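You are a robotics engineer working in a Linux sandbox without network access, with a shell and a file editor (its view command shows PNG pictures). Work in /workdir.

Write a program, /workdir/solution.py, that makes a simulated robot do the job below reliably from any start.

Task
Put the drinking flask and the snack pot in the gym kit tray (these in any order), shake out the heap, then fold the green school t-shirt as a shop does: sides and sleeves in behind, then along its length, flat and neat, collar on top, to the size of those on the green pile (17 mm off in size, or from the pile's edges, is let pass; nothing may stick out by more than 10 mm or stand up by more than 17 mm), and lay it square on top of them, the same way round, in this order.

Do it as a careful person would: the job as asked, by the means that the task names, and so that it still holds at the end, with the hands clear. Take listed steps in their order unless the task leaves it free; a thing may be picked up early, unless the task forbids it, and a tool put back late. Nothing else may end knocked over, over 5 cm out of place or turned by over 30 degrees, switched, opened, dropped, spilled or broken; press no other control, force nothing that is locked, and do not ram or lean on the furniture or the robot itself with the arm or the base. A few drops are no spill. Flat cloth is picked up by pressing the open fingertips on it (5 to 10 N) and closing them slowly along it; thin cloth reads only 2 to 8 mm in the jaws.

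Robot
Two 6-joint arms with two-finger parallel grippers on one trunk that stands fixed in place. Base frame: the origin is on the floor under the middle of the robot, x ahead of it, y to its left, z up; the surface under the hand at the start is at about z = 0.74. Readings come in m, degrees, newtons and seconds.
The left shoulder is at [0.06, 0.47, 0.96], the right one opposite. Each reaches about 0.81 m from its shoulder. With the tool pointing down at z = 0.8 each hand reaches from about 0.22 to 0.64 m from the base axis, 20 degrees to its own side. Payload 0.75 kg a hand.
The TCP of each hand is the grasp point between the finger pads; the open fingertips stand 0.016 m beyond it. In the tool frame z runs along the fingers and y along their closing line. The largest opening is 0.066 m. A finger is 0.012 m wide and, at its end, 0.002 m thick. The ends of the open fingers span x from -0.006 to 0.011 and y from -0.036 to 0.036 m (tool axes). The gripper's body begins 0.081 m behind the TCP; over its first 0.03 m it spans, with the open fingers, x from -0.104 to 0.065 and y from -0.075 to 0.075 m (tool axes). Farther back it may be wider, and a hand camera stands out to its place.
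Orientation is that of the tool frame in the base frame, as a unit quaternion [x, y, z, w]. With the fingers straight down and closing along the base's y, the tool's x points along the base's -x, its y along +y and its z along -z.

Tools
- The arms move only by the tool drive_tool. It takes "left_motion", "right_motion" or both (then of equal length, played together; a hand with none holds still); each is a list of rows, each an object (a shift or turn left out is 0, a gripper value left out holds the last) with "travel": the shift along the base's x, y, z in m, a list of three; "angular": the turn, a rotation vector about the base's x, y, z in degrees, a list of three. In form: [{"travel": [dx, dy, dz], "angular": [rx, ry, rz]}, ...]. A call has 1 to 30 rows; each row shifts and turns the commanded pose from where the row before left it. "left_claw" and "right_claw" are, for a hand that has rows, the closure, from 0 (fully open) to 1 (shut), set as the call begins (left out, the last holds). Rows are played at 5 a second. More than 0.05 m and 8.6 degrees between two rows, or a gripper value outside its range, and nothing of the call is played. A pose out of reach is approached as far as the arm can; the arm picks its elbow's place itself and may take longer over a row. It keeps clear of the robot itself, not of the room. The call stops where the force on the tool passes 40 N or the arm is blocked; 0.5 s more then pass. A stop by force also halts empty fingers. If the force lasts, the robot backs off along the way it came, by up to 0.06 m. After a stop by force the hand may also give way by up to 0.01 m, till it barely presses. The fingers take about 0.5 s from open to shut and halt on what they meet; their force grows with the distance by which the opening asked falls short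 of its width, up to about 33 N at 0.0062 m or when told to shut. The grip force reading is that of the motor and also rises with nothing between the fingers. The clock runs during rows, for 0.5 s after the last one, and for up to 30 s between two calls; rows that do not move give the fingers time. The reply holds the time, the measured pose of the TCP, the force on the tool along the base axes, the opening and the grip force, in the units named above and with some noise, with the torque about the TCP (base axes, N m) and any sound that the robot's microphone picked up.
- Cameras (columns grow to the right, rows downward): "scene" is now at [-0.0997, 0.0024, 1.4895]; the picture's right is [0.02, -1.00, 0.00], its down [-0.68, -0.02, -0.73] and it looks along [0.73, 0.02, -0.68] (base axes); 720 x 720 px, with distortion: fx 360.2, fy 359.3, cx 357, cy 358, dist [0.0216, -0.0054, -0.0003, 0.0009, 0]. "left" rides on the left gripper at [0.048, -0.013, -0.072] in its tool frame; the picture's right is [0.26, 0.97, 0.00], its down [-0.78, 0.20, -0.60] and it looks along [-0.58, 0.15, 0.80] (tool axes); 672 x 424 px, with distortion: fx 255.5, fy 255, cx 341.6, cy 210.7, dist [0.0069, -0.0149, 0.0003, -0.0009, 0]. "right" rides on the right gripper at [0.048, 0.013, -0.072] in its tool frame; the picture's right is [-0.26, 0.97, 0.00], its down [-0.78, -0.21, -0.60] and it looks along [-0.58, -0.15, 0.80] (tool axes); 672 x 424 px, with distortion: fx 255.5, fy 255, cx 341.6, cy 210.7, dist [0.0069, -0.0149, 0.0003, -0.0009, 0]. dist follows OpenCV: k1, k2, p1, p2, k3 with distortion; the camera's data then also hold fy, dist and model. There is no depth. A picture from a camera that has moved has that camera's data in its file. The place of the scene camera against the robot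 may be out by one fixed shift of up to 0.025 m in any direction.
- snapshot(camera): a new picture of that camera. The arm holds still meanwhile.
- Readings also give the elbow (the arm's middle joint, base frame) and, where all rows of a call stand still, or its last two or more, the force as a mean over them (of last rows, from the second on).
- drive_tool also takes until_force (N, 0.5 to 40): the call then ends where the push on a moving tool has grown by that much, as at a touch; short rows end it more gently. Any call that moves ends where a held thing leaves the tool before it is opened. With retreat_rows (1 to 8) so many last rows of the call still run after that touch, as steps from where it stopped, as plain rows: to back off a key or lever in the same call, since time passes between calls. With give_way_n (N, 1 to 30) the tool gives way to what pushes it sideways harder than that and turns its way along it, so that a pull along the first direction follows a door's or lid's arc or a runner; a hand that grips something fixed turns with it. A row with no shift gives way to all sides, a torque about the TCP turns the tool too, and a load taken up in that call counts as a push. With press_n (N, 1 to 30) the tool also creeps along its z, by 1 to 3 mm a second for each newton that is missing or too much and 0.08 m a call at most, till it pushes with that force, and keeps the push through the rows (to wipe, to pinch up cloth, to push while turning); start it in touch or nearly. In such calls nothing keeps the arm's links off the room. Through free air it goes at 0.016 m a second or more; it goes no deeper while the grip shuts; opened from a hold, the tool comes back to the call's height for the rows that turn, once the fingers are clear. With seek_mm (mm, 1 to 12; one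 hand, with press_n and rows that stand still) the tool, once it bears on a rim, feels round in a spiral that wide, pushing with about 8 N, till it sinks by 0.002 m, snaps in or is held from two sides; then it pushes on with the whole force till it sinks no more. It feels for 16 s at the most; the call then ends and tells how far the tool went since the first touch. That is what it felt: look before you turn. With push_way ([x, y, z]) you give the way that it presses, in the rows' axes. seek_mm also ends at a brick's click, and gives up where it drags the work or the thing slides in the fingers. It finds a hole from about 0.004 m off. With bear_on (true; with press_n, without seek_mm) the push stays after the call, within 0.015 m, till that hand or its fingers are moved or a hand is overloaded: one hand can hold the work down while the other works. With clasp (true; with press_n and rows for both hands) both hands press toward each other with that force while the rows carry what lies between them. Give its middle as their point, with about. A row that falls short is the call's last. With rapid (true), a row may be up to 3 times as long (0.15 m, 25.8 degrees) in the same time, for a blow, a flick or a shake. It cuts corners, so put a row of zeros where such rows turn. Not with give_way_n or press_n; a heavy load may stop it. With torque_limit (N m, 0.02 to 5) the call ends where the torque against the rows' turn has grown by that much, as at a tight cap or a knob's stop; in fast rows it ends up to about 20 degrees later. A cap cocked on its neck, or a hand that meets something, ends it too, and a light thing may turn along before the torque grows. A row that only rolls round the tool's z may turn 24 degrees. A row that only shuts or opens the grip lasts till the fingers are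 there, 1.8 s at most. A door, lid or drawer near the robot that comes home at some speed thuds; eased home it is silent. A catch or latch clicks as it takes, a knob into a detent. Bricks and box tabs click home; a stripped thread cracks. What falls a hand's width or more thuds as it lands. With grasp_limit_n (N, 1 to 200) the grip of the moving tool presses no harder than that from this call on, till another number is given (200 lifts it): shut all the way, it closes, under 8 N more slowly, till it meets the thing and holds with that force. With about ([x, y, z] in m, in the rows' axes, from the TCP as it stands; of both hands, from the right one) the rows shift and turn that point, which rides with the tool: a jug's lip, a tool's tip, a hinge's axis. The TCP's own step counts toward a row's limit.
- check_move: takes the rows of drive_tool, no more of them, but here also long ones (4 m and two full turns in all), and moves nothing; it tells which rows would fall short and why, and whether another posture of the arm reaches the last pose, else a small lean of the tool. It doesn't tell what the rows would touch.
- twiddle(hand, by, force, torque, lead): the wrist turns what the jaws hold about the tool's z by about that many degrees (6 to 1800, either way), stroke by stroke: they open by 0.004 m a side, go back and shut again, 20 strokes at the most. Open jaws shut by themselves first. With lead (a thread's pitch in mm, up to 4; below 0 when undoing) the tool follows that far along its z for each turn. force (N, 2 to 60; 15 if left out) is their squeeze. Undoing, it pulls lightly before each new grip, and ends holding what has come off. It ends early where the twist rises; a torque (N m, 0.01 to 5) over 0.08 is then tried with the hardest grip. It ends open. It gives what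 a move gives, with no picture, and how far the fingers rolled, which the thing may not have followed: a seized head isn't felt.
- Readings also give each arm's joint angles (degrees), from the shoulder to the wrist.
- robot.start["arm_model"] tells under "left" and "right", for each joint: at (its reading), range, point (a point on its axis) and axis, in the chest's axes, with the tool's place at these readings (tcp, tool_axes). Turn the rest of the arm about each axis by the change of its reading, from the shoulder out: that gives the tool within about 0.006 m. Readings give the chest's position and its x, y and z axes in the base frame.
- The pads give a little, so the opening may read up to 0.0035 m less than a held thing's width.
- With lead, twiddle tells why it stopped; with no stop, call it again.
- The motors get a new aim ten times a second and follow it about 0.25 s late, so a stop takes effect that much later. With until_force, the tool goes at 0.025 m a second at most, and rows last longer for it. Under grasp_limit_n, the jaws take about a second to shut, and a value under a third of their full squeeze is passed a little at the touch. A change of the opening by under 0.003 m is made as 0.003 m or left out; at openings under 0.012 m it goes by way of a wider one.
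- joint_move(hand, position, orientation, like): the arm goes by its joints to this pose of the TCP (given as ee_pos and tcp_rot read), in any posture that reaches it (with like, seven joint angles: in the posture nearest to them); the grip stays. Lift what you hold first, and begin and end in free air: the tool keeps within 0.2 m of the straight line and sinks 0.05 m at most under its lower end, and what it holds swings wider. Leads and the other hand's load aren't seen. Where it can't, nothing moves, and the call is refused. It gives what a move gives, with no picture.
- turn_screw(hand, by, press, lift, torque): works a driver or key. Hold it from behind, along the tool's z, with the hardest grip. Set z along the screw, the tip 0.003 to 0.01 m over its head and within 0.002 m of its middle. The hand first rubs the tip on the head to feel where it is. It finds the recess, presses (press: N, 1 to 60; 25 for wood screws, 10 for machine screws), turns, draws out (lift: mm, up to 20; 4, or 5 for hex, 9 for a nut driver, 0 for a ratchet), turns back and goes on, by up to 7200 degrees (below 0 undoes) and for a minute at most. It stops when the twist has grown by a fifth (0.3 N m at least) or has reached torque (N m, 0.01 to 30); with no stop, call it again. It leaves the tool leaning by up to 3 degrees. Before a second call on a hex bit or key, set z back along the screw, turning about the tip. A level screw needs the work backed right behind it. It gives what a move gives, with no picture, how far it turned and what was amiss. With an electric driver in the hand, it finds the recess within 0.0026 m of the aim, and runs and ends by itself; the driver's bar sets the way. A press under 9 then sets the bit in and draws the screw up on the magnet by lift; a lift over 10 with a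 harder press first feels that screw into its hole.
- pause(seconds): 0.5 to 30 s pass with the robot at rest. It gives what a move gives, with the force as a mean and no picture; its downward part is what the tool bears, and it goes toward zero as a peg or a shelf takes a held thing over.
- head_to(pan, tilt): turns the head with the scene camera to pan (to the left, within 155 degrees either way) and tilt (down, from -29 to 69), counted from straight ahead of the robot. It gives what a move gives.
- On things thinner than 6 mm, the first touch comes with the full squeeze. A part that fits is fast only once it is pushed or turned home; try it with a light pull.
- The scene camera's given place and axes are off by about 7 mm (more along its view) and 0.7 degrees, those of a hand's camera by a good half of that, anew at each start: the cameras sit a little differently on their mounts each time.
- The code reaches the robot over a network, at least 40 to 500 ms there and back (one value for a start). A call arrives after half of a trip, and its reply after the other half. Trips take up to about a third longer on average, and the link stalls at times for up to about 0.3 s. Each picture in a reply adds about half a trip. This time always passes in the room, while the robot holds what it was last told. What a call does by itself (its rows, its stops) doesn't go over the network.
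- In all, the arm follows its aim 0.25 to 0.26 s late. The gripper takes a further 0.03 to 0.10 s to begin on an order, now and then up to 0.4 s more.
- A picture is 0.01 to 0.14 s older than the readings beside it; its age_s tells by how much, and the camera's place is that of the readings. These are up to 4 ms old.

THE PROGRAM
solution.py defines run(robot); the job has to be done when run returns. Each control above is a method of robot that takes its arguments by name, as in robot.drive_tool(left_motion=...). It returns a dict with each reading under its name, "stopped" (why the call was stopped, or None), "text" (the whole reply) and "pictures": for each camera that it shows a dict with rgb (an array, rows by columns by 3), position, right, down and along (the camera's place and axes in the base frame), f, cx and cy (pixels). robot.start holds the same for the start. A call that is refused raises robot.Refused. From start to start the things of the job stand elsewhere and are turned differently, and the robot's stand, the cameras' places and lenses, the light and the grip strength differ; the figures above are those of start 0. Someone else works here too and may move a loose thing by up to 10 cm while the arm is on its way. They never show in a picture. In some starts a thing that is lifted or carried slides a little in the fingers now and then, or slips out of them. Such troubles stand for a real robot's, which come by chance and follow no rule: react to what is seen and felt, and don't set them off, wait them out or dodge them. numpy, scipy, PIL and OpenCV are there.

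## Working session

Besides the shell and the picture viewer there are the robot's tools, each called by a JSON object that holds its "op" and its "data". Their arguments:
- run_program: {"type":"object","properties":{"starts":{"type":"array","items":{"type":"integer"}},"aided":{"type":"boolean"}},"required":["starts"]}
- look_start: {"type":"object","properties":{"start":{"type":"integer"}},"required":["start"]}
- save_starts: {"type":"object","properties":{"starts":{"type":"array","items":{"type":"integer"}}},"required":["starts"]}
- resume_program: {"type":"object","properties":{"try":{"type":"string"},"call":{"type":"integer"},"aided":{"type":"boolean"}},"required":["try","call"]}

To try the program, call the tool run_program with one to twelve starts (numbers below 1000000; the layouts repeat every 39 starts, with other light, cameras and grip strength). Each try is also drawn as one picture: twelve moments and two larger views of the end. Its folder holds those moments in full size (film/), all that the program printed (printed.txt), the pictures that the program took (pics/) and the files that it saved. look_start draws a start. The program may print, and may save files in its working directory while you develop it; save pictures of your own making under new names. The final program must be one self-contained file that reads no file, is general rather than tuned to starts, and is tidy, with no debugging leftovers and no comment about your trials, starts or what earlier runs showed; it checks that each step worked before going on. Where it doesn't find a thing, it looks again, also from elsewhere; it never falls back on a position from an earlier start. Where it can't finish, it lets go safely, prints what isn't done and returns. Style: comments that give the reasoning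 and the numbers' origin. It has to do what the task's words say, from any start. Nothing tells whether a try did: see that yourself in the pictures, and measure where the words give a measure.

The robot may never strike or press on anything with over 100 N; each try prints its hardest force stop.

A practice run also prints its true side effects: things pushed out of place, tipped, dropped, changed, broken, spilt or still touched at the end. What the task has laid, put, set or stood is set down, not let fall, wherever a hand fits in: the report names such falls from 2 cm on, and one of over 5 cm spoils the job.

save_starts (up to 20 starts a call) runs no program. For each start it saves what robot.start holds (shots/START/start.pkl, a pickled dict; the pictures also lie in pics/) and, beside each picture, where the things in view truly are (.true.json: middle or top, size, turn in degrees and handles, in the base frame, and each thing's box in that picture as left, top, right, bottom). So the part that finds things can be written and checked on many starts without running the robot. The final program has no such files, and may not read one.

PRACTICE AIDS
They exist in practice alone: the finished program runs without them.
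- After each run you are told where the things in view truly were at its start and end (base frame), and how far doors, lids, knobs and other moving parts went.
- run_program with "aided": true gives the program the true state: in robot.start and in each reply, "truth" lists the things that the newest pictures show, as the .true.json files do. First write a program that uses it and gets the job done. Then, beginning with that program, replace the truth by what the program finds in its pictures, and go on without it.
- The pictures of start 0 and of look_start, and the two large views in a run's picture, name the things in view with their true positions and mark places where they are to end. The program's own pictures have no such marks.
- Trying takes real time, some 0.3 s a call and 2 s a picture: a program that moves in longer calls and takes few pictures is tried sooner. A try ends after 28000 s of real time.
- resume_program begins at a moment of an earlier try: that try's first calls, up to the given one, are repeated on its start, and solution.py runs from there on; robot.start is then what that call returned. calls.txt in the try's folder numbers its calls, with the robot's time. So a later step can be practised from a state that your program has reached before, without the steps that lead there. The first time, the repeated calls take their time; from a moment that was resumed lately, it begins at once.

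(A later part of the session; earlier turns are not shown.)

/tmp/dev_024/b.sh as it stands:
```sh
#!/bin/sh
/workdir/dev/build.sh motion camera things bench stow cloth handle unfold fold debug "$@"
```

```bash
cd /workdir/dev; wc -l *.py; cat b.sh; cat fold.py
```

```text
  123 bench.py
   23 cam.py
   97 camera.py
  176 cloth.py
   66 debug.py
   12 e1.py
   24 fake.py
  244 fold.py
  122 handle.py
   33 job.py
  141 lib0.py
    6 m1.py
    9 mont.py
  199 motion.py
   27 off.py
   11 sheet.py
  113 stow.py
   25 t_cal.py
   29 t_col.py
   22 t_th.py
  106 things.py
   98 unfold.py
 1706 total
#!/bin/sh
/workdir/dev/build.sh motion camera things bench stow cloth handle unfold fold job debug "$@"


# ----------------------------------------------------------------------------------------------
# Folding
# ----------------------------------------------------------------------------------------------
# The shirt lies across the table, its collar at either hand.
SLIDE = 3               # newtons: enough to take the cloth along, which slides on the table as a whole


def print_faces_robot(bench):
    view, left, right = bench.look(), bench.tip("left"), bench.tip("right")
    share, drop = np.meshgrid(np.linspace(-0.2, 1.2, 100), np.linspace(-0.05, 0.40, 90))
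    sheet = right + (left - right) * share[..., None] - UP * drop[..., None]
    cells = printed(view.sample(likeness(view, bench.balance, *GREEN), sheet), view.sample(view.rgb, sheet)).sum()
    log('print cells', cells)  #dbg
    return cells > 40       # the sun alone fills some 150 of these cells


def lay_by_side(bench, collar_hand, face_down, faces_robot=None):
    """Held at hem and shoulder, the shirt hangs with what lies beyond the grips folded over. It is laid
    towards the robot or away, whichever gives the wanted face. Returns the side that lies open."""
    ys = {"right": -0.095, "left": bench.span() + 0.012 - 0.095}
    swing = 90 - bearing(bench.spot("left") - bench.spot("right"))      # the fingers turn with the fold
    out = {hand: outwards(hand, (0.45, ys[hand])) for hand in HANDS}
    yaws = {hand: out[hand] + np.clip(wrap(yaw_of(bench.wish[hand]) + swing - out[hand]), -100, 100) for hand in HANDS}
    hang(bench, abreast(ys, [(0.42, 0.46)], yaws), shakes=1)
    if faces_robot is None:
        faces_robot = print_faces_robot(bench)
    free = FAR if faces_robot == face_down else NEAR
    paths = abreast(ys, LAY[free], yaws)
    for hand in HANDS:
        paths[hand][-1][0][1] -= SIDE[hand] * 0.005
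    if free == FAR and collar_hand == "right":      # laid askew, the far sleeve comes within its reach
        for (tip, _), shift in zip(paths["left"][2:], (0.02, 0.045, 0.06)):
            tip[:2] += (shift, -shift / 12)
    spread(bench, paths)
    return free


def first_side(bench, hem_hand, collar_hand):
    """Lifted face up by a fold line, the shirt lets that side and its sleeve drop behind it. It ends
    face down with them on top. Returns its picture, its pose, its open side and where the crease is."""
    face_down, faces_robot, held = False, None, SHOULDER_GRIP
    for attempt in range(6):
        free = lay_by_side(bench, collar_hand, face_down, faces_robot)
        side = free * SIDE[collar_hand]
        hem, yaw = bench.spot(hem_hand), bearing(bench.spot(collar_hand) - bench.spot(hem_hand))
        wipe_off(bench, np.array([free, 0.0]))
        cloth, edge = see_shirt(bench), EDGE[EDGE[:, 1] * side > 0.03 - FOLD_LINE]
        pose = cloth.fit(np.r_[hem + turned((-0.015, held * side), yaw), yaw], edge)
        astray = np.mean(np.abs(cloth.gaps(on_shirt(pose, edge))) > 0.012)
        crease = (cloth.sides(pose, np.linspace(0.03, 0.36, 7)) * -side).max(1)
        log('FLAT', face_down, free, np.round(pose, 3).tolist(), 'astray', round(astray, 2), 'crease', np.round(crease, 3), 'print', len(cloth.print))  #dbg
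        if astray > 0.45:
            raise Trouble("the shirt does not lie flat")
        # The print fills 1400 cells. Later on, a side that is folded in front may hide it.
        face_down = len(cloth.print) < 60 and (face_down or attempt == 0)
        if face_down and astray < 0.2 and np.abs(crease - PACKET_WIDE / 2).max() < 0.02:
            return cloth, pose, side, np.median(crease)
        grips = {}
        for hand, end, sense in ((hem_hand, 0.0, 1), (collar_hand, 0.40, -1)):
            inwards = way(pose[2]) * sense
            line = on_shirt(pose, (end, FOLD_LINE * side)) + np.arange(-0.03, 0.04, 0.001)[:, None] * inwards
            grips[hand] = (line[np.argmax(cloth.gaps(line) < 0)], inwards, bearing(inwards))
        take_hold(bench, grips)
        face_down, faces_robot, held = not face_down, face_down == (free == NEAR), FOLD_LINE
    raise Trouble("the first side does not fold")


def second_side(bench, hands, cloth, pose, side, crease):
    """Turns the open side over by the hem's corner and the sleeve's tip. The fingers close across the
    fold, so that the cloth has only to bend at their ends, not to twist."""
    out, grips = way(pose[2] + 90) * side, {}
    for hand, part in zip(hands, ("hem", "sleeve")):
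        tip, inner = on_shirt(pose, CORNERS[part, side])
        corner = cloth.corner_near(tip, inner)
        if corner is None:
            raise Trouble(f"the {part} is not where it should be")
        log('SIDE2', np.round(in_shirt(pose, corner), 3))  #dbg
        grips[hand] = (corner, unit(inner - tip), pose[2])
    take_hold(bench, grips)
    paths = {}
    for hand, rolled in zip(hands, (-0.004, 0.016)):        # the sleeve has the other to roll over
        # Shutting, the inner finger has drawn the whole shirt after it by half the opening.
        start = bench.spot(hand)
        reach = (start - pose[:2]) @ out - (PACKET_WIDE - crease) - PINCH / 2 - rolled / 2
        paths[hand] = [(at(start - out * 2 * reach * share, rise * reach + above), None) for share, rise, above in
                       ((0.15, 0.45, 0.025), (0.5, 0.75, 0.025), (0.85, 0.4, 0.016), (1, 0, 0.012))]
    carry(bench, paths, speed=0.13, rows=[2, 3, 3, 2])
    bench.look()  #dbg
    wipe_off(bench, -out, {hand: (PARK[hand], tool(-30 * SIDE[hand])) for hand in HANDS})


def see_strip(bench, yaw):
    cloth = see_shirt(bench, 0.008)
    pose, length, widths = cloth.oblong(yaw)
    log('STRIP', np.round(pose, 3), round(length, 3), np.round(widths, 3))  #dbg
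    if abs(length - SHIRT_LONG) > 0.04 or np.abs(widths - PACKET_WIDE).max() > 0.03:
        raise Trouble("the sides are not folded in neatly")
    return cloth, pose


def slide_strip(bench, pose, sense):
    """The shut fingers press on the strip and slide it round by the side `sense`, till it lies straight
    ahead with the collar at the table's near edge."""
    start, end = on_shirt(pose, (SHIRT_LONG / 2, 0)), np.array([TABLE_X[0] + SHIRT_LONG / 2, 0.0])
    turn = wrap(180 - pose[2]) * 1.07       # soft arms and cloth give back some of it

    def hands_at(share, heights):
        yaw = pose[2] + turn * share
        # On the way its corners stay on the table and off the board.
        x = max(start[0] + (end[0] - start[0]) * share, TABLE_X[0] - 0.01 + np.abs(way(yaw)) @ (SHIRT_LONG, PACKET_WIDE) / 2)
        middle = np.array([x, end[1] + (start[1] - end[1]) * math.cos(share * math.pi / 2)])
        spots = {hand: middle + way(yaw) * 0.115 * sense * SIDE[hand] for hand in HANDS}
        return {hand: (at(spots[hand], heights[hand]),
                       tool(yaw - 135 * sense - 50 * SIDE[hand], 10, outwards(hand, spots[hand]))) for hand in HANDS}

    above, low = (hands_at(0, dict.fromkeys(HANDS, height)) for height in (0.1, 0.04))
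    bench.go({hand: [above[hand], low[hand]] for hand in HANDS}, claw=1)
    bench.move({hand: [(at(low[hand][0], 0.014) - bench.lag(hand), None)] for hand in HANDS}, speed=0.06)
    bench.press(HANDS, SLIDE, rows=4)
    steps = [hands_at(share, {hand: bench.aim[hand][0][2] - TABLE for hand in HANDS}) for share in np.arange(1, 7) / 6]
    bench.go({hand: [step[hand] for step in steps] for hand in HANDS}, speed=0.09, press_n=SLIDE, push_way=[0, 0, -1])
    bench.go({hand: [(bench.aim[hand][0] + UP * 0.09, None), (at((0.44, 0.24 * SIDE[hand]), 0.15), tool(-50 * SIDE[hand], 15))]
              for hand in HANDS}, claw=closure(PINCH))


VARIANT = [0]  #dbg
def hem_grips(cloth, pose):
    """The outer finger starts on the table beyond the corner, or it would gather only the flap."""
    sides, grips = cloth.sides(pose, [0.03])[0], {}
    for hand, side in zip(HANDS, sides):
        inwards = way(pose[2] + 45 * SIDE[hand])
        grips[hand] = (on_shirt(pose, (0, side)) - inwards * 0.002, inwards, bearing(inwards) + 90)
    return grips


def turn_strip(bench, collar_hand):
    """Both hands reach both of its ends only if it lies straight ahead. Returns its picture and pose."""
    sense = SIDE[collar_hand]
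    cloth, pose = see_strip(bench, 90 * sense)
    for attempt in range(3):
        slide_strip(bench, pose, sense)
        cloth, pose = see_strip(bench, 180 * sense)
        if abs(wrap(pose[2] - 180)) < 8 and all(in_reach(hand, point + inwards * INSET)
                                                for hand, (point, inwards, _) in hem_grips(cloth, pose).items()):
            return cloth, pose
    raise Trouble("the shirt does not slide into place")


def fold_length(bench, cloth, pose):
    """The hem goes over onto the shoulders, so the sleeves stay flat where they lie."""
    take_hold(bench, hem_grips(cloth, pose), 0.05)
    # Held nearly as wide as it lies, the hem does not sag, and its plies stay together.
    frame, half = from_other_end(pose, SHIRT_LONG), np.ptp(cloth.sides(pose, [0.03])) / 2 - 0.011
    # Drawn out a little first, the strip lies taut and leaves room at the platform for the next grip.
    drawn = np.mean([in_shirt(frame, bench.spot(hand))[0] for hand in HANDS]) + 0.05
    end = drawn - 2 * (SHIRT_LONG - PACKET_LONG - 0.016)        # the grip and the crease take up the rest
    # The hem comes down steeply, as it would drag the lower half along once it lay on it.
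    # Its last centimetre does just that, which smooths it.
    stations = [(drawn, 0.035, 135, 30)] * 2 + [(end + ahead, *rest) for ahead, *rest in (
        (0.31, 0.11, 118, 42), (0.19, 0.16, 90, 40), (0.075, 0.135, 62, 38), (0.022, 0.07, 45, 36), (0, 0.025, 40, 34), (-0.012, 0.02, 38, 34))]
    carry(bench, {hand: [(at(on_shirt(frame, (ahead, half * SIDE[hand])), height),
                          side_turn(hand, frame[2], roll, lean) if ahead < drawn else None)
                         for ahead, height, roll, lean in stations] for hand in HANDS}, speed=0.14)
    bench.look()  #dbg
    wipe_off(bench, {hand: way(frame[2] + 150 * SIDE[hand]) * 1.3 for hand in HANDS},
             {hand: (at((0.34, 0.19 * SIDE[hand]), 0.13), side_turn(hand, 0, 0, 15)) for hand in HANDS}, rise=0.008)


def side_turn(hand, yaw, roll, lean, towards=None):
    """The tool's turn for holding a side edge, one finger above and one below it. `roll` runs from
    0 to 180 degrees as the cloth is turned over."""
    return tool(yaw - SIDE[hand] * (180 - roll), lean, yaw - 90 * SIDE[hand] if towards is None else towards)


HELD_FROM_END, HELD_IN = 0.062, 0.007       # the side grips: from the collar's end, and in from the edge


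def take_packet(bench):
    """The hands take the face-down packet by its sides, where they get both hem and shoulders."""
    cloth = see_shirt(bench, 0.012)
    pose, length, widths = cloth.oblong(180)
    pose, length = from_other_end(pose, length), length - 0.008     # the crease's roll hides so much table
    log('PACKET', np.round(pose, 3), round(length, 3), np.round(widths, 3))  #dbg
    if abs(length - PACKET_LONG) > 0.03 or np.abs(widths - PACKET_WIDE).max() > 0.03:
        raise Trouble("the length is not folded neatly")
    sides = dict(zip(("right", "left"), cloth.sides(pose, [HELD_FROM_END])[0]))
    poses = {hand: (on_shirt(pose, (HELD_FROM_END, sides[hand] - HELD_IN * SIDE[hand])), side_turn(hand, pose[2], 0, 12))
             for hand in HANDS}
    if len(pinch(bench, poses, 0.044, 0.008, {hand: way(pose[2] - 90 * SIDE[hand]) for hand in HANDS})) < 2:
        raise Trouble("the fingers get no hold of the folded shirt")
    bench.look()  #dbg
    return pose, length


def lay_on_pile(bench):
    """Lifted by its open end, the packet hangs with its flaps locked in. Its crease is set on the
    pile's near edge and the collar laid down away from the robot, which turns it face up."""
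    pose, length = take_packet(bench)
    hanging, half = length - HELD_FROM_END, bench.span() / 2 + 0.011
    start = np.r_[(bench.spot("left") + bench.spot("right")) / 2, pose[2]]

    def hands_at(frame, ahead, height, roll, lean):
        spots = {hand: on_shirt(frame, (ahead, half * SIDE[hand])) for hand in HANDS}
        # The left arm is nearly at its full length over the pile, and must point the way it reaches.
        towards = {"right": None, "left": outwards("left", spots["left"]) if frame is not start else None}
        return {hand: (at(spots[hand], height), side_turn(hand, frame[2], roll, lean, towards[hand])) for hand in HANDS}

    def follow(steps, speed, hands=HANDS):
        carry(bench, {hand: [step[hand] for step in steps] for hand in hands}, speed=speed)

    over = PILE_TALL + BOARD + hanging + 0.045
    follow([hands_at(start, 0, 0.025, 5, 25), hands_at(start, 0.015, 0.07, 30, 38), hands_at(start, 0.07, 0.14, 70, 45),
            hands_at(start, 0.07, over, 95, 50)], 0.13)
    seen, fit = locate(bench.look(), bench.balance, "pile", bench.pile, 0.13)
    if fit > FOUND and np.linalg.norm(seen[:2] - bench.pile[:2]) > 0.012:
        bench.pile = seen
    crease = np.r_[on_shirt(bench.pile, (0.008 - length / 2, 0)), bench.pile[2]]

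    def arc(frame, angle, lean=58):
        ahead, rise = way(angle) * (hanging - 0.01 - 0.012 * min(angle / 45, 1))
        return hands_at(frame, 0.01 + ahead, PILE_TALL + BOARD + 0.01 + rise, min(195 - angle, 180), lean)

    # The packet is laid as far short as the left hand's reach demands, and drawn home by the right one.
    towards = np.r_[unit(SHOULDER["left"][:2] - bench.pile[:2]), 0]
    ways = [(crease + towards * short, lean) for short in np.arange(0.035 * VARIANT[0], 0.07, 0.002) for lean in range(70, 51, -1)
            if reachable("left", *arc(crease + towards * short, 8, lean)["left"])]
    if not ways:
        raise Trouble("the pile is out of the left hand's reach")
    short, lean = ways[0]
    log('END', np.round(short - crease, 3), lean, 'pile', np.round(bench.pile, 3), 'half', round(half, 3))  #dbg
    follow([hands_at(short, 0.01, over, 100, 55)] + [arc(short, angle, lean) for angle in (90, 65, 42, 22, 8)], 0.12)
    bench.look()  #dbg
    for hand in HANDS:
        if hand == "right":
            follow([arc(crease, 8)], 0.04, [hand])
            bench.look()  #dbg
        let_go(bench, [hand], 0.028)
        back = bench.aim[hand][0] - bench.turn(hand).apply(UP) * (0.06, 0.06, 0.04)
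        bench.go({hand: [(back, None), (back + UP * 0.05, None)]}, speed=0.12)
        bench.look()  #dbg
    bench.go({"left": [(at((0.38, -0.02), 0.12), tool(-90, 35))], "right": [(PARK["right"] + (0, -0.13, 0), tool(0))]}, claw=0)
    bench.look(); bench.picture("left")  #dbg
```

View /tmp/o.png

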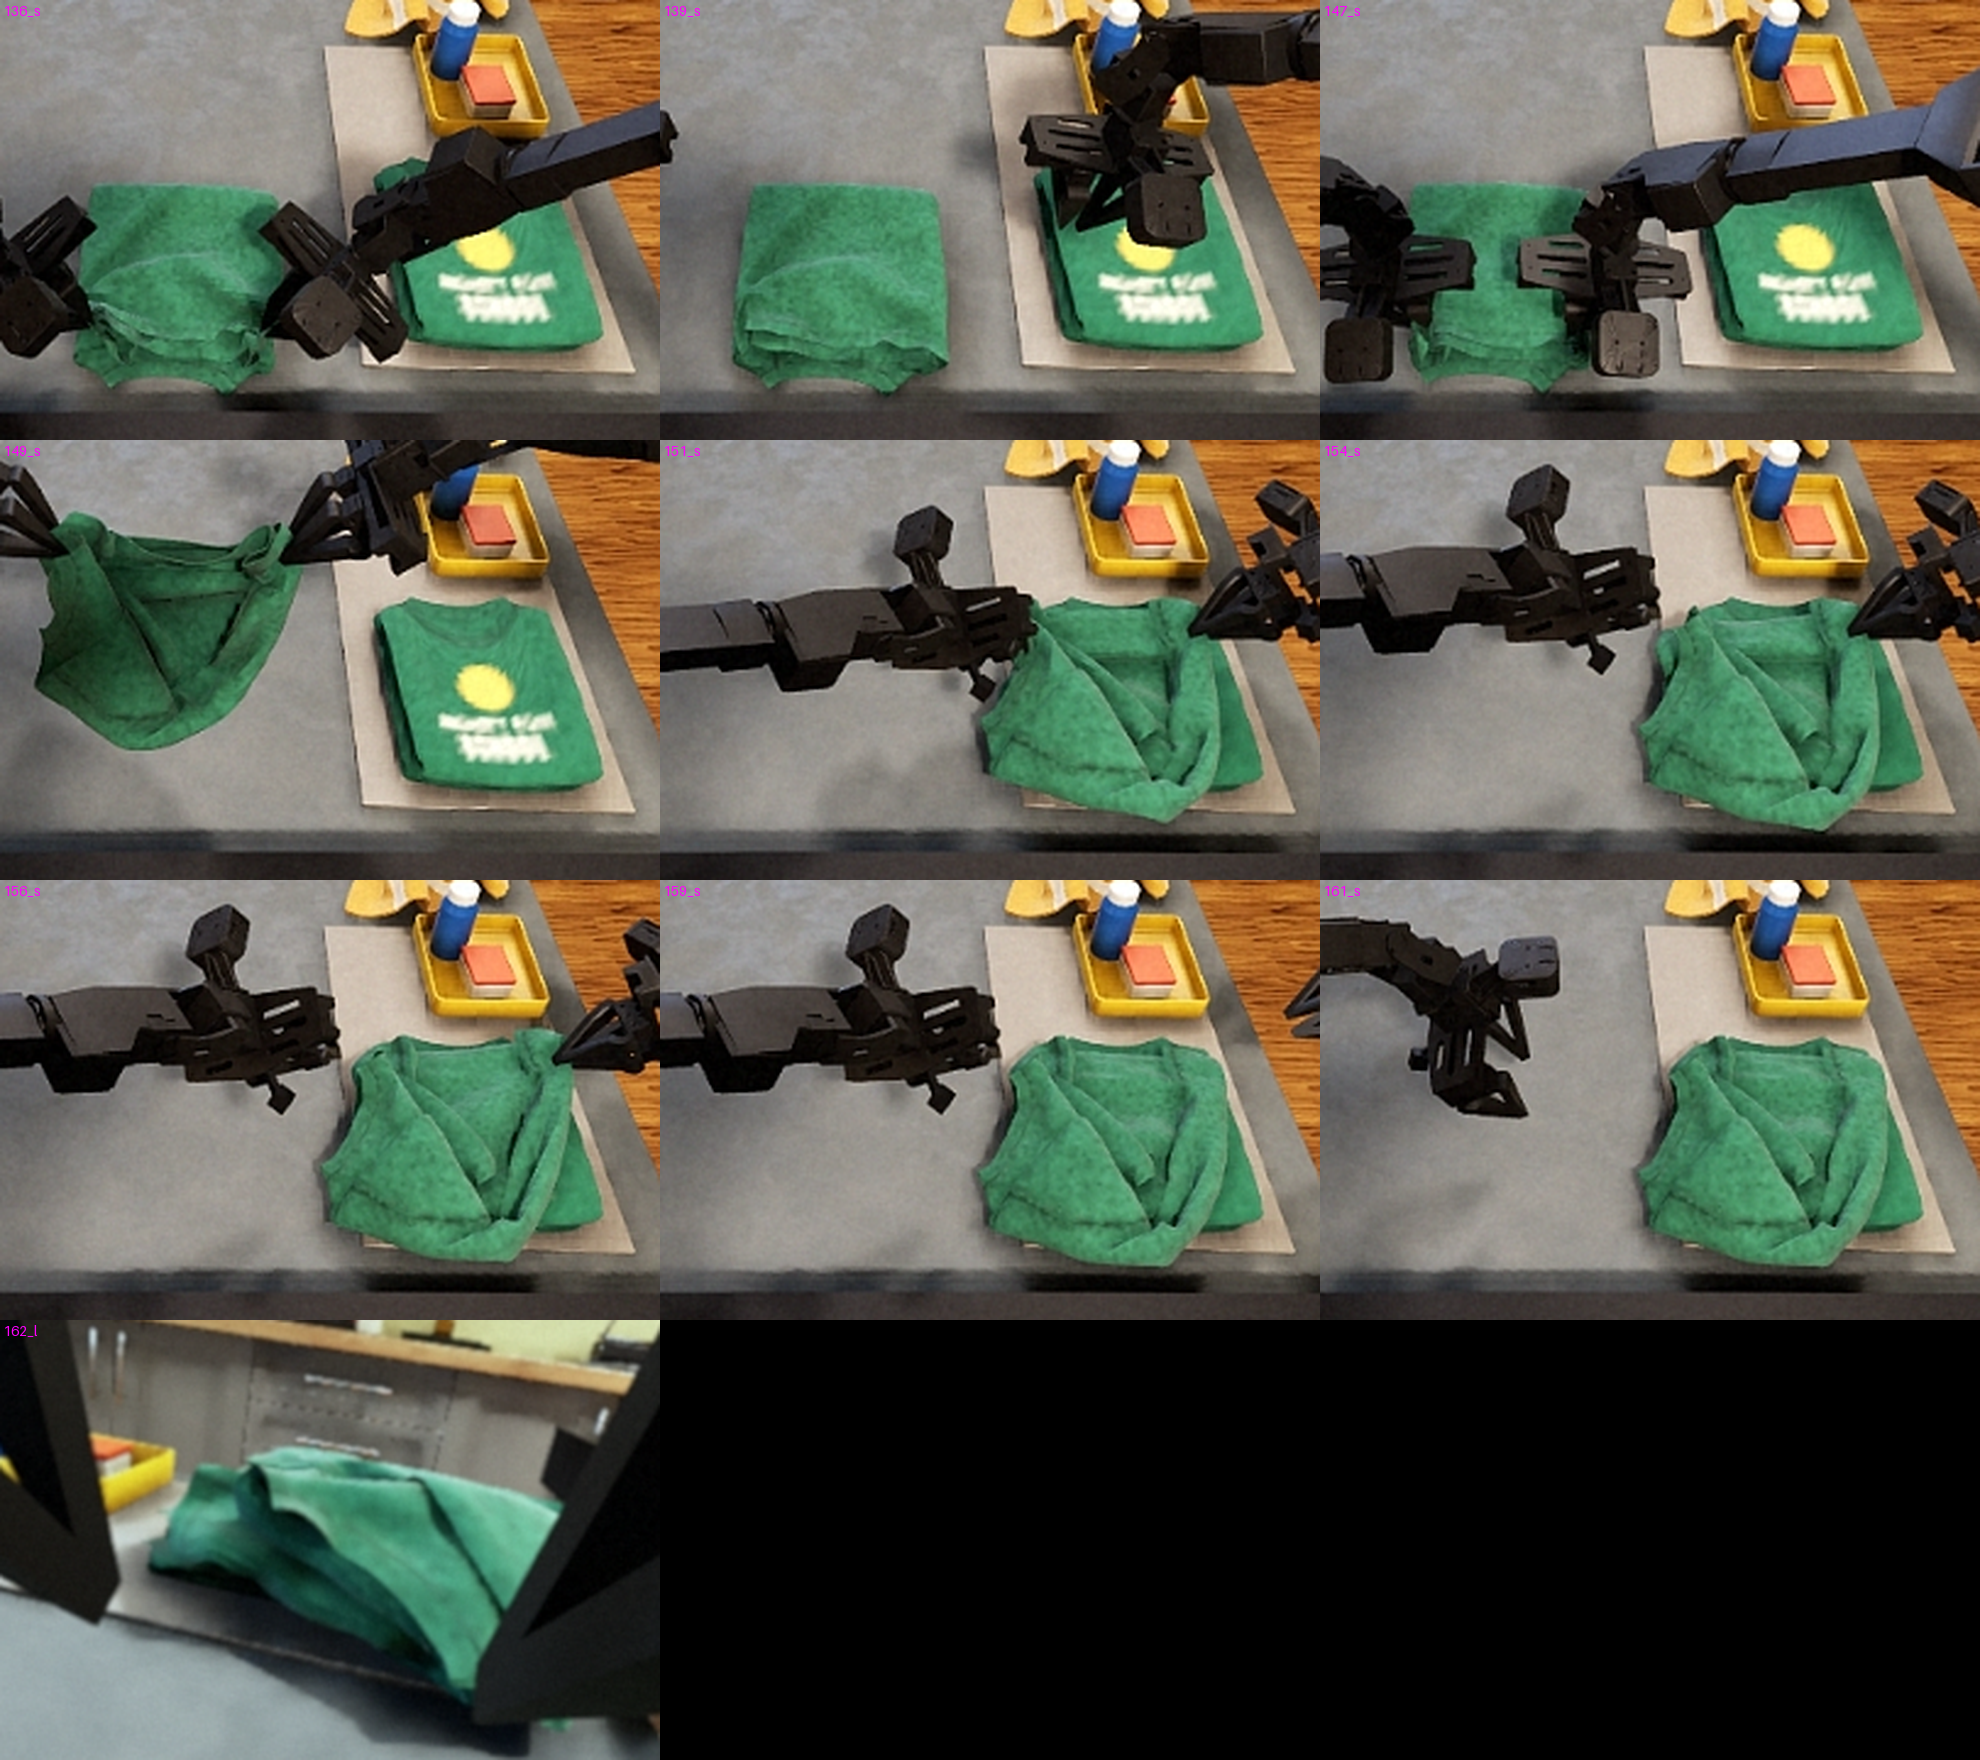

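```bash
cd /workdir/dev; cat motion.py handle.py job.py e1.py m1.py
```

```text
import math

import cv2
import numpy as np
from scipy import ndimage, optimize
from scipy.spatial.transform import Rotation

# ----------------------------------------------------------------------------------------------
# The arms
# ----------------------------------------------------------------------------------------------
HANDS = ("left", "right")
SIDE = {"left": 1.0, "right": -1.0}
OTHER = {"left": "right", "right": "left"}
SHOULDER = {hand: np.array([0.06, 0.47 * SIDE[hand], 0.96]) for hand in HANDS}
UPPER_ARM, FOREARM, WRIST_TO_TCP = 0.3059, 0.300, 0.200     # link lengths from arm_model
TCP_TO_TIP = 0.016
TABLE = 0.74
UP = np.array([0.0, 0.0, 1.0])
FINGERS_DOWN = Rotation.from_quat([0, 1, 0, 0])


class Trouble(Exception):
    """A step went wrong in a way that its caller has to deal with."""


def unit(v):
    return np.asarray(v, float) / max(np.linalg.norm(v), 1e-9)


def way(degrees):
    return np.array([math.cos(math.radians(degrees)), math.sin(math.radians(degrees))])


def bearing(v):
    return math.degrees(math.atan2(v[1], v[0]))


def wrap(degrees, period=360.0):
    return (degrees + period / 2) % period - period / 2


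def at(xy, height):
    """The point so high above the table."""
    return np.array([xy[0], xy[1], TABLE + height])


def leaning(lean, towards):
    """The turn that swings hanging fingers by `lean` degrees towards that bearing."""
    return Rotation.from_rotvec([*(way(towards - 90) * lean), 0], degrees=True)


def tool(yaw=0.0, lean=0.0, towards=None):
    """Fingers down, closing across the bearing `yaw`, then leant (by default towards `yaw`)."""
    return (leaning(lean, yaw if towards is None else towards)
            * Rotation.from_euler("z", yaw, degrees=True) * FINGERS_DOWN)


def yaw_of(turn):
    return bearing(turn.apply((0, 1, 0))) - 90


def outwards(hand, point):
    return bearing(np.asarray(point)[:2] - SHOULDER[hand][:2])


def reachable(hand, tip, turn):
    """Inverse kinematics, keeping off the joints' ends and the two singular postures."""
    axes = turn.as_matrix()
    wrist = tip - axes[:, 2] * (WRIST_TO_TCP + TCP_TO_TIP) - SHOULDER[hand]
    span = np.linalg.norm(wrist)
    # Close to full stretch (0.606 m) the joints' friction reads as tens of newtons at the tool.
    if not 0.2 < span < 0.588:
        return False
    rise = math.atan2(math.hypot(wrist[0], wrist[1]), wrist[2])
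    upper = rise - math.acos((UPPER_ARM ** 2 + span ** 2 - FOREARM ** 2) / (2 * UPPER_ARM * span))
    fore = rise + math.acos((FOREARM ** 2 + span ** 2 - UPPER_ARM ** 2) / (2 * FOREARM * span))
    forearm = Rotation.from_euler("ZY", [math.atan2(wrist[1], wrist[0]), fore])
    local = forearm.inv() * turn
    if local.apply(UP)[2] > math.cos(math.radians(14)):
        return False
    roll, pitch, spin = local.as_euler("ZYZ", degrees=True)
    # The upper arm stands 11.3 degrees ahead of the shoulder's reading, which ends at 70.
    return math.degrees(upper) - 11.3 < 68 and pitch < 122 and abs(roll) < 130 and abs(spin) < 168


def within_reach(hand, tip, turn):
    """`turn`, leant from or to the shoulder by as little as lets the arm get there; else None."""
    towards = outwards(hand, tip)
    for lean in sorted(range(-40, 111, 5), key=abs):
        if reachable(hand, tip, leaning(lean, towards) * turn):
            short = lean - 5 * np.sign(lean)
            while abs(lean - short) > 0.3:
                middle = (short + lean) / 2
                if reachable(hand, tip, leaning(middle, towards) * turn):
                    lean = middle
                else:
                    short = middle
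            return leaning(lean, towards) * turn
    return None


def blend(first, second, share):
    return Rotation.from_rotvec((second * first.inv()).as_rotvec() * share) * first


class Arms:
    """Moves the fingertips through way points. A way point is (tip, turn); None keeps either."""

    def __init__(self, robot):
        self.robot = robot
        self.reply = robot.start if "left_ee_pos" in robot.start else robot.pause(seconds=0.5)
        self.aim, self.wish = {}, {}
        self.offset = {hand: np.zeros(3) for hand in HANDS}     # from the readings to the truth
        for hand in HANDS:
            self.take_over(hand)

    def take_over(self, hand):
        """After a stop the robot's commanded pose is the measured one."""
        self.aim[hand] = (self.tip(hand), self.turn(hand))
        self.wish[hand] = self.turn(hand)

    def turn(self, hand):
        return Rotation.from_quat(self.reply[hand + "_tcp_rot"])

    def tip(self, hand):
        return self.reply[hand + "_ee_pos"] + self.offset[hand] + self.turn(hand).apply(UP) * TCP_TO_TIP

    def opening(self, hand):
        return self.reply[hand + "_width"]

    def plan(self, paths, speed, rows, rapid):
        """The poses of all rows, five a second; the hands pass their way points together."""
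        factor = 3 if rapid else 1
        longest, widest = min(speed * 0.2, 0.046 * factor), 8.4 * factor
        poses = {hand: [self.aim[hand]] for hand in paths}
        wish = {hand: self.wish[hand] for hand in paths}
        for leg in range(max(map(len, paths.values()))):
            ends = {}
            for hand, path in paths.items():
                tip, turn = path[leg] if leg < len(path) else (None, None)
                ends[hand] = (poses[hand][-1][0] if tip is None else np.asarray(tip, float),
                              wish[hand] if turn is None else turn)
            count = max(rows[leg] if leg < len(rows) else 1, *(
                math.ceil(np.linalg.norm(ends[hand][0] - poses[hand][-1][0]) / longest - 1e-6)
                for hand in paths))
            while True:
                steps = {hand: self.leg(hand, poses[hand][-1][0], wish[hand], *ends[hand], count)
                         for hand in paths}
                sharpest = max(math.degrees((b[1] * a[1].inv()).magnitude()) for hand in paths
                               for a, b in zip([poses[hand][-1]] + steps[hand], steps[hand]))
                if sharpest <= widest:
                    break
                count = math.ceil(count * min(sharpest / widest, 30) + 0.01)
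                if count > 120:
                    raise Trouble("no smooth way for the wrist")
            for hand in paths:
                poses[hand] += steps[hand]
                wish[hand] = ends[hand][1]
        return poses, wish

    def leg(self, hand, tip, turn, end_tip, end_turn, count):
        steps = []
        for share in np.arange(1, count + 1) / count:
            point = tip + (end_tip - tip) * share
            pose = within_reach(hand, point, blend(turn, end_turn, share))
            if pose is None:
                raise Trouble(f"the {hand} hand cannot reach {np.round(point, 3)}")
            steps.append((point, pose))
        return steps

    def move(self, paths, speed=0.23, rows=(), claw=None, **options):
        """Plays the paths ({hand: way points}); `rows` are the least rows for each leg.
        Returns why the robot stopped short, or None."""
        poses, wish = self.plan(paths, speed, rows, options.get("rapid", False))
        motions = {}
        for hand in paths:
            tcp = [tip - turn.apply(UP) * TCP_TO_TIP for tip, turn in poses[hand]]
            turns = [turn for _, turn in poses[hand]]
            motions[hand] = [
                {"travel": (tcp[i + 1] - tcp[i]).tolist(),
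                 "angular": (turns[i + 1] * turns[i].inv()).as_rotvec(degrees=True).tolist()}
                for i in range(len(tcp) - 1)]
            closure = claw.get(hand) if isinstance(claw, dict) else claw
            if closure is not None:
                options[hand + "_claw"] = closure
        for first in range(0, len(motions[hand]), 30):
            self.reply = self.robot.drive_tool(
                **{hand + "_motion": motions[hand][first:first + 30] for hand in paths}, **options)
            stop = self.reply["stopped"] or ("out of reach" if "out of reach" in self.reply["text"] else None)
            if stop:
                for hand in paths:
                    self.take_over(hand)
                return stop
        for hand in paths:
            self.aim[hand], self.wish[hand] = poses[hand][-1], wish[hand]
        return None

    def picture(self, camera):
        return self.robot.snapshot(camera=camera)["pictures"][camera]


# ----------------------------------------------------------------------------------------------
# Handling cloth
# ----------------------------------------------------------------------------------------------
NEAR_EDGE = 0.25        # nearer than this, an upright gripper would meet the robot's own platform
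PINCH_REACH = 0.70      # from the shoulder; farther out the fingers lean too much for a firm pinch
HOLDS, FIRM = 0.0008, 0.002     # empty jaws read 0, a pinch of front and back together 2.4 mm or more
PINCH, INSET = 0.04, 0.016      # the opening for a pinch, and how far in from the edge its middle lies
ASIDE = {"left": (0.33, 0.36), "right": (0.33, -0.32)}      # from here the hands hide none of the shirt
# The hands' stations (x, height) that lay a hanging shirt with its lower end NEAR or FAR.
NEAR, FAR = 1, -1
LAY = {NEAR: [(0.26, 0.42), (0.28, 0.32), (0.37, 0.18), (0.49, 0.07), (0.605, 0.012)],
       FAR: [(0.63, 0.42), (0.61, 0.32), (0.52, 0.18), (0.40, 0.07), (0.28, 0.012)]}


def in_reach(hand, xy):
    return xy[0] > NEAR_EDGE and np.linalg.norm(xy - SHOULDER[hand][:2]) < PINCH_REACH


def pinch_turn(hand, xy, yaw):
    """The tool's turn for a pinch: both fingertips level, closing as nearly across `yaw` as the
    reach allows."""
    out = outwards(hand, xy)
    options = [(abs(wrap(out + aside - yaw, 180)) + 0.2 * abs(aside) + lean + 2 * max(lean - 30, 0), out + aside, lean)
               for aside in range(-90, 91, 6) for lean in range(0, 51, 2)]
    for _, yaw, lean in sorted(options):
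        if xy[0] > NEAR_EDGE + 0.002 * lean * way(yaw)[0]:
            turn = tool(yaw, lean)
            if all(reachable(hand, at(xy, height), turn) for height in (-0.01, 0.02)):
                return turn
    raise Trouble("the cloth is out of reach")


def pinch(bench, poses, opening, floor=0.0, inwards=None):
    """Presses the open fingertips on the cloth and shuts them. poses: {hand: (xy, turn)}.
    Returns the hands that hold cloth."""
    bench.go({hand: [(at(bench.aim[hand][0], max(bench.aim[hand][0][2] - TABLE, 0.07)), None),
                     (at(xy, floor + 0.09), turn), (at(xy, floor + 0.03), None)] for hand, (xy, turn) in poses.items()},
             claw=closure(opening))
    # The tips touch at a reading up to 7 mm off the table's height, so the last bit goes by feel.
    bench.move({hand: [(at(xy, floor + 0.008) - bench.lag(hand), None)] for hand, (xy, _) in poses.items()}, speed=0.06)
    bench.press(poses, 7, rows=5)
    for share in (0.7, 0.4, 0.1) if inwards else ():      # the hand follows, so the inner finger stands still
        bench.move({hand: [(bench.aim[hand][0] + np.r_[inwards[hand] * opening * 0.15, 0], None)] for hand in poses},
                   claw=closure(opening * share))
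    for attempt in range(3):
        bench.grip(poses, 0, rows=4 if inwards else 6)
        if all(bench.opening(hand) < 0.02 for hand in poses):
            break
    return [hand for hand in holding(bench, poses) if bench.opening(hand) > FIRM]


def take_hold(bench, grips, opening=PINCH):
    """Pinches the cloth's edge. grips: {hand: (point on the edge, way inwards, yaw)}. A hand that
    gets too little tries again, wider and farther in."""
    for attempt in range(3):
        spots = {hand: point + inwards * (INSET + 0.006 * attempt) for hand, (point, inwards, _) in grips.items()}
        got = pinch(bench, {hand: (spots[hand], pinch_turn(hand, spots[hand], grips[hand][2])) for hand in grips},
                    opening + 0.005 * attempt)
        grips = {hand: grip for hand, grip in grips.items() if hand not in got}
        if not grips:
            return
        log('MISSED', list(grips))  #dbg
        let_go(bench, grips)
    raise Trouble("the fingers get no hold of the cloth")


def tip_grip(cloth, point):
    inwards = cloth.inwards(point)
    return point, inwards, bearing(inwards)


def holding(bench, hands=HANDS):
    return [hand for hand in hands if HOLDS < bench.opening(hand) < 0.025]


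def carry(bench, paths, **options):
    """A move at whose end all its hands must still hold the cloth."""
    bench.go(paths, **options)
    if len(holding(bench, paths)) < len(paths):
        raise Trouble("the shirt has slipped from the fingers")


def let_go(bench, hands, opening=0.03):
    for attempt in range(4):            # a gripper may start late
        hands = [hand for hand in hands if bench.opening(hand) < opening - 0.004]
        if hands:
            bench.grip(hands, opening + 0.001 * attempt, rows=3)


def wipe_off(bench, direction, ends=None, rise=0.02):
    """The fingers open a little and leave sideways, which lays down the cloth that stood between them."""
    let_go(bench, HANDS, 0.016)
    ends = ends or {hand: aloft(hand, ASIDE[hand], 0.15) for hand in HANDS}
    ways = direction if isinstance(direction, dict) else dict.fromkeys(HANDS, direction)
    bench.go({hand: [(bench.aim[hand][0] + np.r_[ways[hand] * 0.025, height], None) for height in (rise, 0.08)] + [ends[hand]]
              for hand in HANDS})


def aloft(hand, xy, height, yaw=None):
    """A way point whose tool leans outwards the more the higher and farther it is, which keeps the
    wrist bent by some 35 degrees and the elbow well short of straight."""
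    lean = 115 * height + 120 * max(np.linalg.norm(xy - SHOULDER[hand][:2]) - 0.52, 0)
    return at(xy, height), tool(outwards(hand, xy) if yaw is None else yaw, lean, outwards(hand, xy))


def abreast(ys, stations, yaws=None):
    """Paths through the stations (x, height) that keep each hand at its y."""
    return {hand: [aloft(hand, (x, ys[hand]), height, yaws and yaws[hand]) for x, height in stations] for hand in HANDS}


def hang(bench, paths, shakes):
    """Lifts the shirt along these paths and shakes it out."""
    carry(bench, {hand: [(bench.aim[hand][0] + UP * 0.09, None)] + path for hand, path in paths.items()})
    carry(bench, {hand: [(bench.aim[hand][0] - UP * 0.1, None), (None, None),
                         (bench.aim[hand][0], None), (None, None)] * shakes for hand in paths}, speed=0.7, rapid=True)


def spread(bench, paths):
    """Swings the hanging shirt out, so that its lower end lands first, and draws it flat."""
    carry(bench, paths, speed=0.7, rows=[2, 2, 2, 3, 4], rapid=True)


# ----------------------------------------------------------------------------------------------
# The job
# ----------------------------------------------------------------------------------------------
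def lay_aside(bench):
    """Whatever cloth is held comes down on the bare table; then the hands let go and make way."""
    held = holding(bench)
    if held:
        shift = np.array([0, max(-0.08 - min(bench.spot(hand)[1] for hand in held), 0), 0])
        ends = {hand: np.clip(bench.tip(hand) + shift, (0.28, -1, 0), (0.55, 0.42, 2)) for hand in held}
        bench.move({hand: [(np.maximum(ends[hand], (0, -1, TABLE + 0.1)), None), (at(ends[hand], 0.03), None)] for hand in held})
    let_go(bench, HANDS)
    bench.park()


def fold_shirt(bench, attempts):
    for attempt in range(attempts):
        try:
            bench.pile = bench.find("pile", near=((0.38, -0.31), 0.13))
            pickle.dump(bench.pile, open('pile.pkl', 'wb'))  #dbg
            hands = shake_out(bench)
            second_side(bench, hands, *first_side(bench, *hands))
            bench.late = True  #dbg
            fold_length(bench, *turn_strip(bench, hands[1]))
            lay_on_pile(bench)
            return
        except Trouble as trouble:
            print(f"Starting again: {trouble}.")
            log('TROUBLE', trouble)  #dbg
            if hasattr(bench, 'late'): raise  #dbg
            lay_aside(bench)
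    raise Trouble("the shirt would not fold")

def pile_truth(tag):
    for t in TRUTH[0] or []:
        if t['name']=='green school t-shirt': log(tag,'shirt',t['centre'],t['corners'],t['top_z'])
    log(tag,'pile',[(t['centre'],t['yaw']) for t in TRUTH[0] or [] if t['name']=='folded green t-shirt'])
@guarded
def run(robot):
    VARIANT[0]=1
    log('VARIANT',VARIANT)
    b=resumed(robot,'028_start46')
    fold_length(b,*see_strip(b,180))
    lay_on_pile(b); pile_truth('END')

@guarded
def run(robot):
    b=Bench(robot); b.calibrate()
    pickle.dump((b.fix,b.offset,b.balance,b.hand_balance),open('cal.pkl','wb'))
    stow(b); fold_shirt(b,2); print('done')
```

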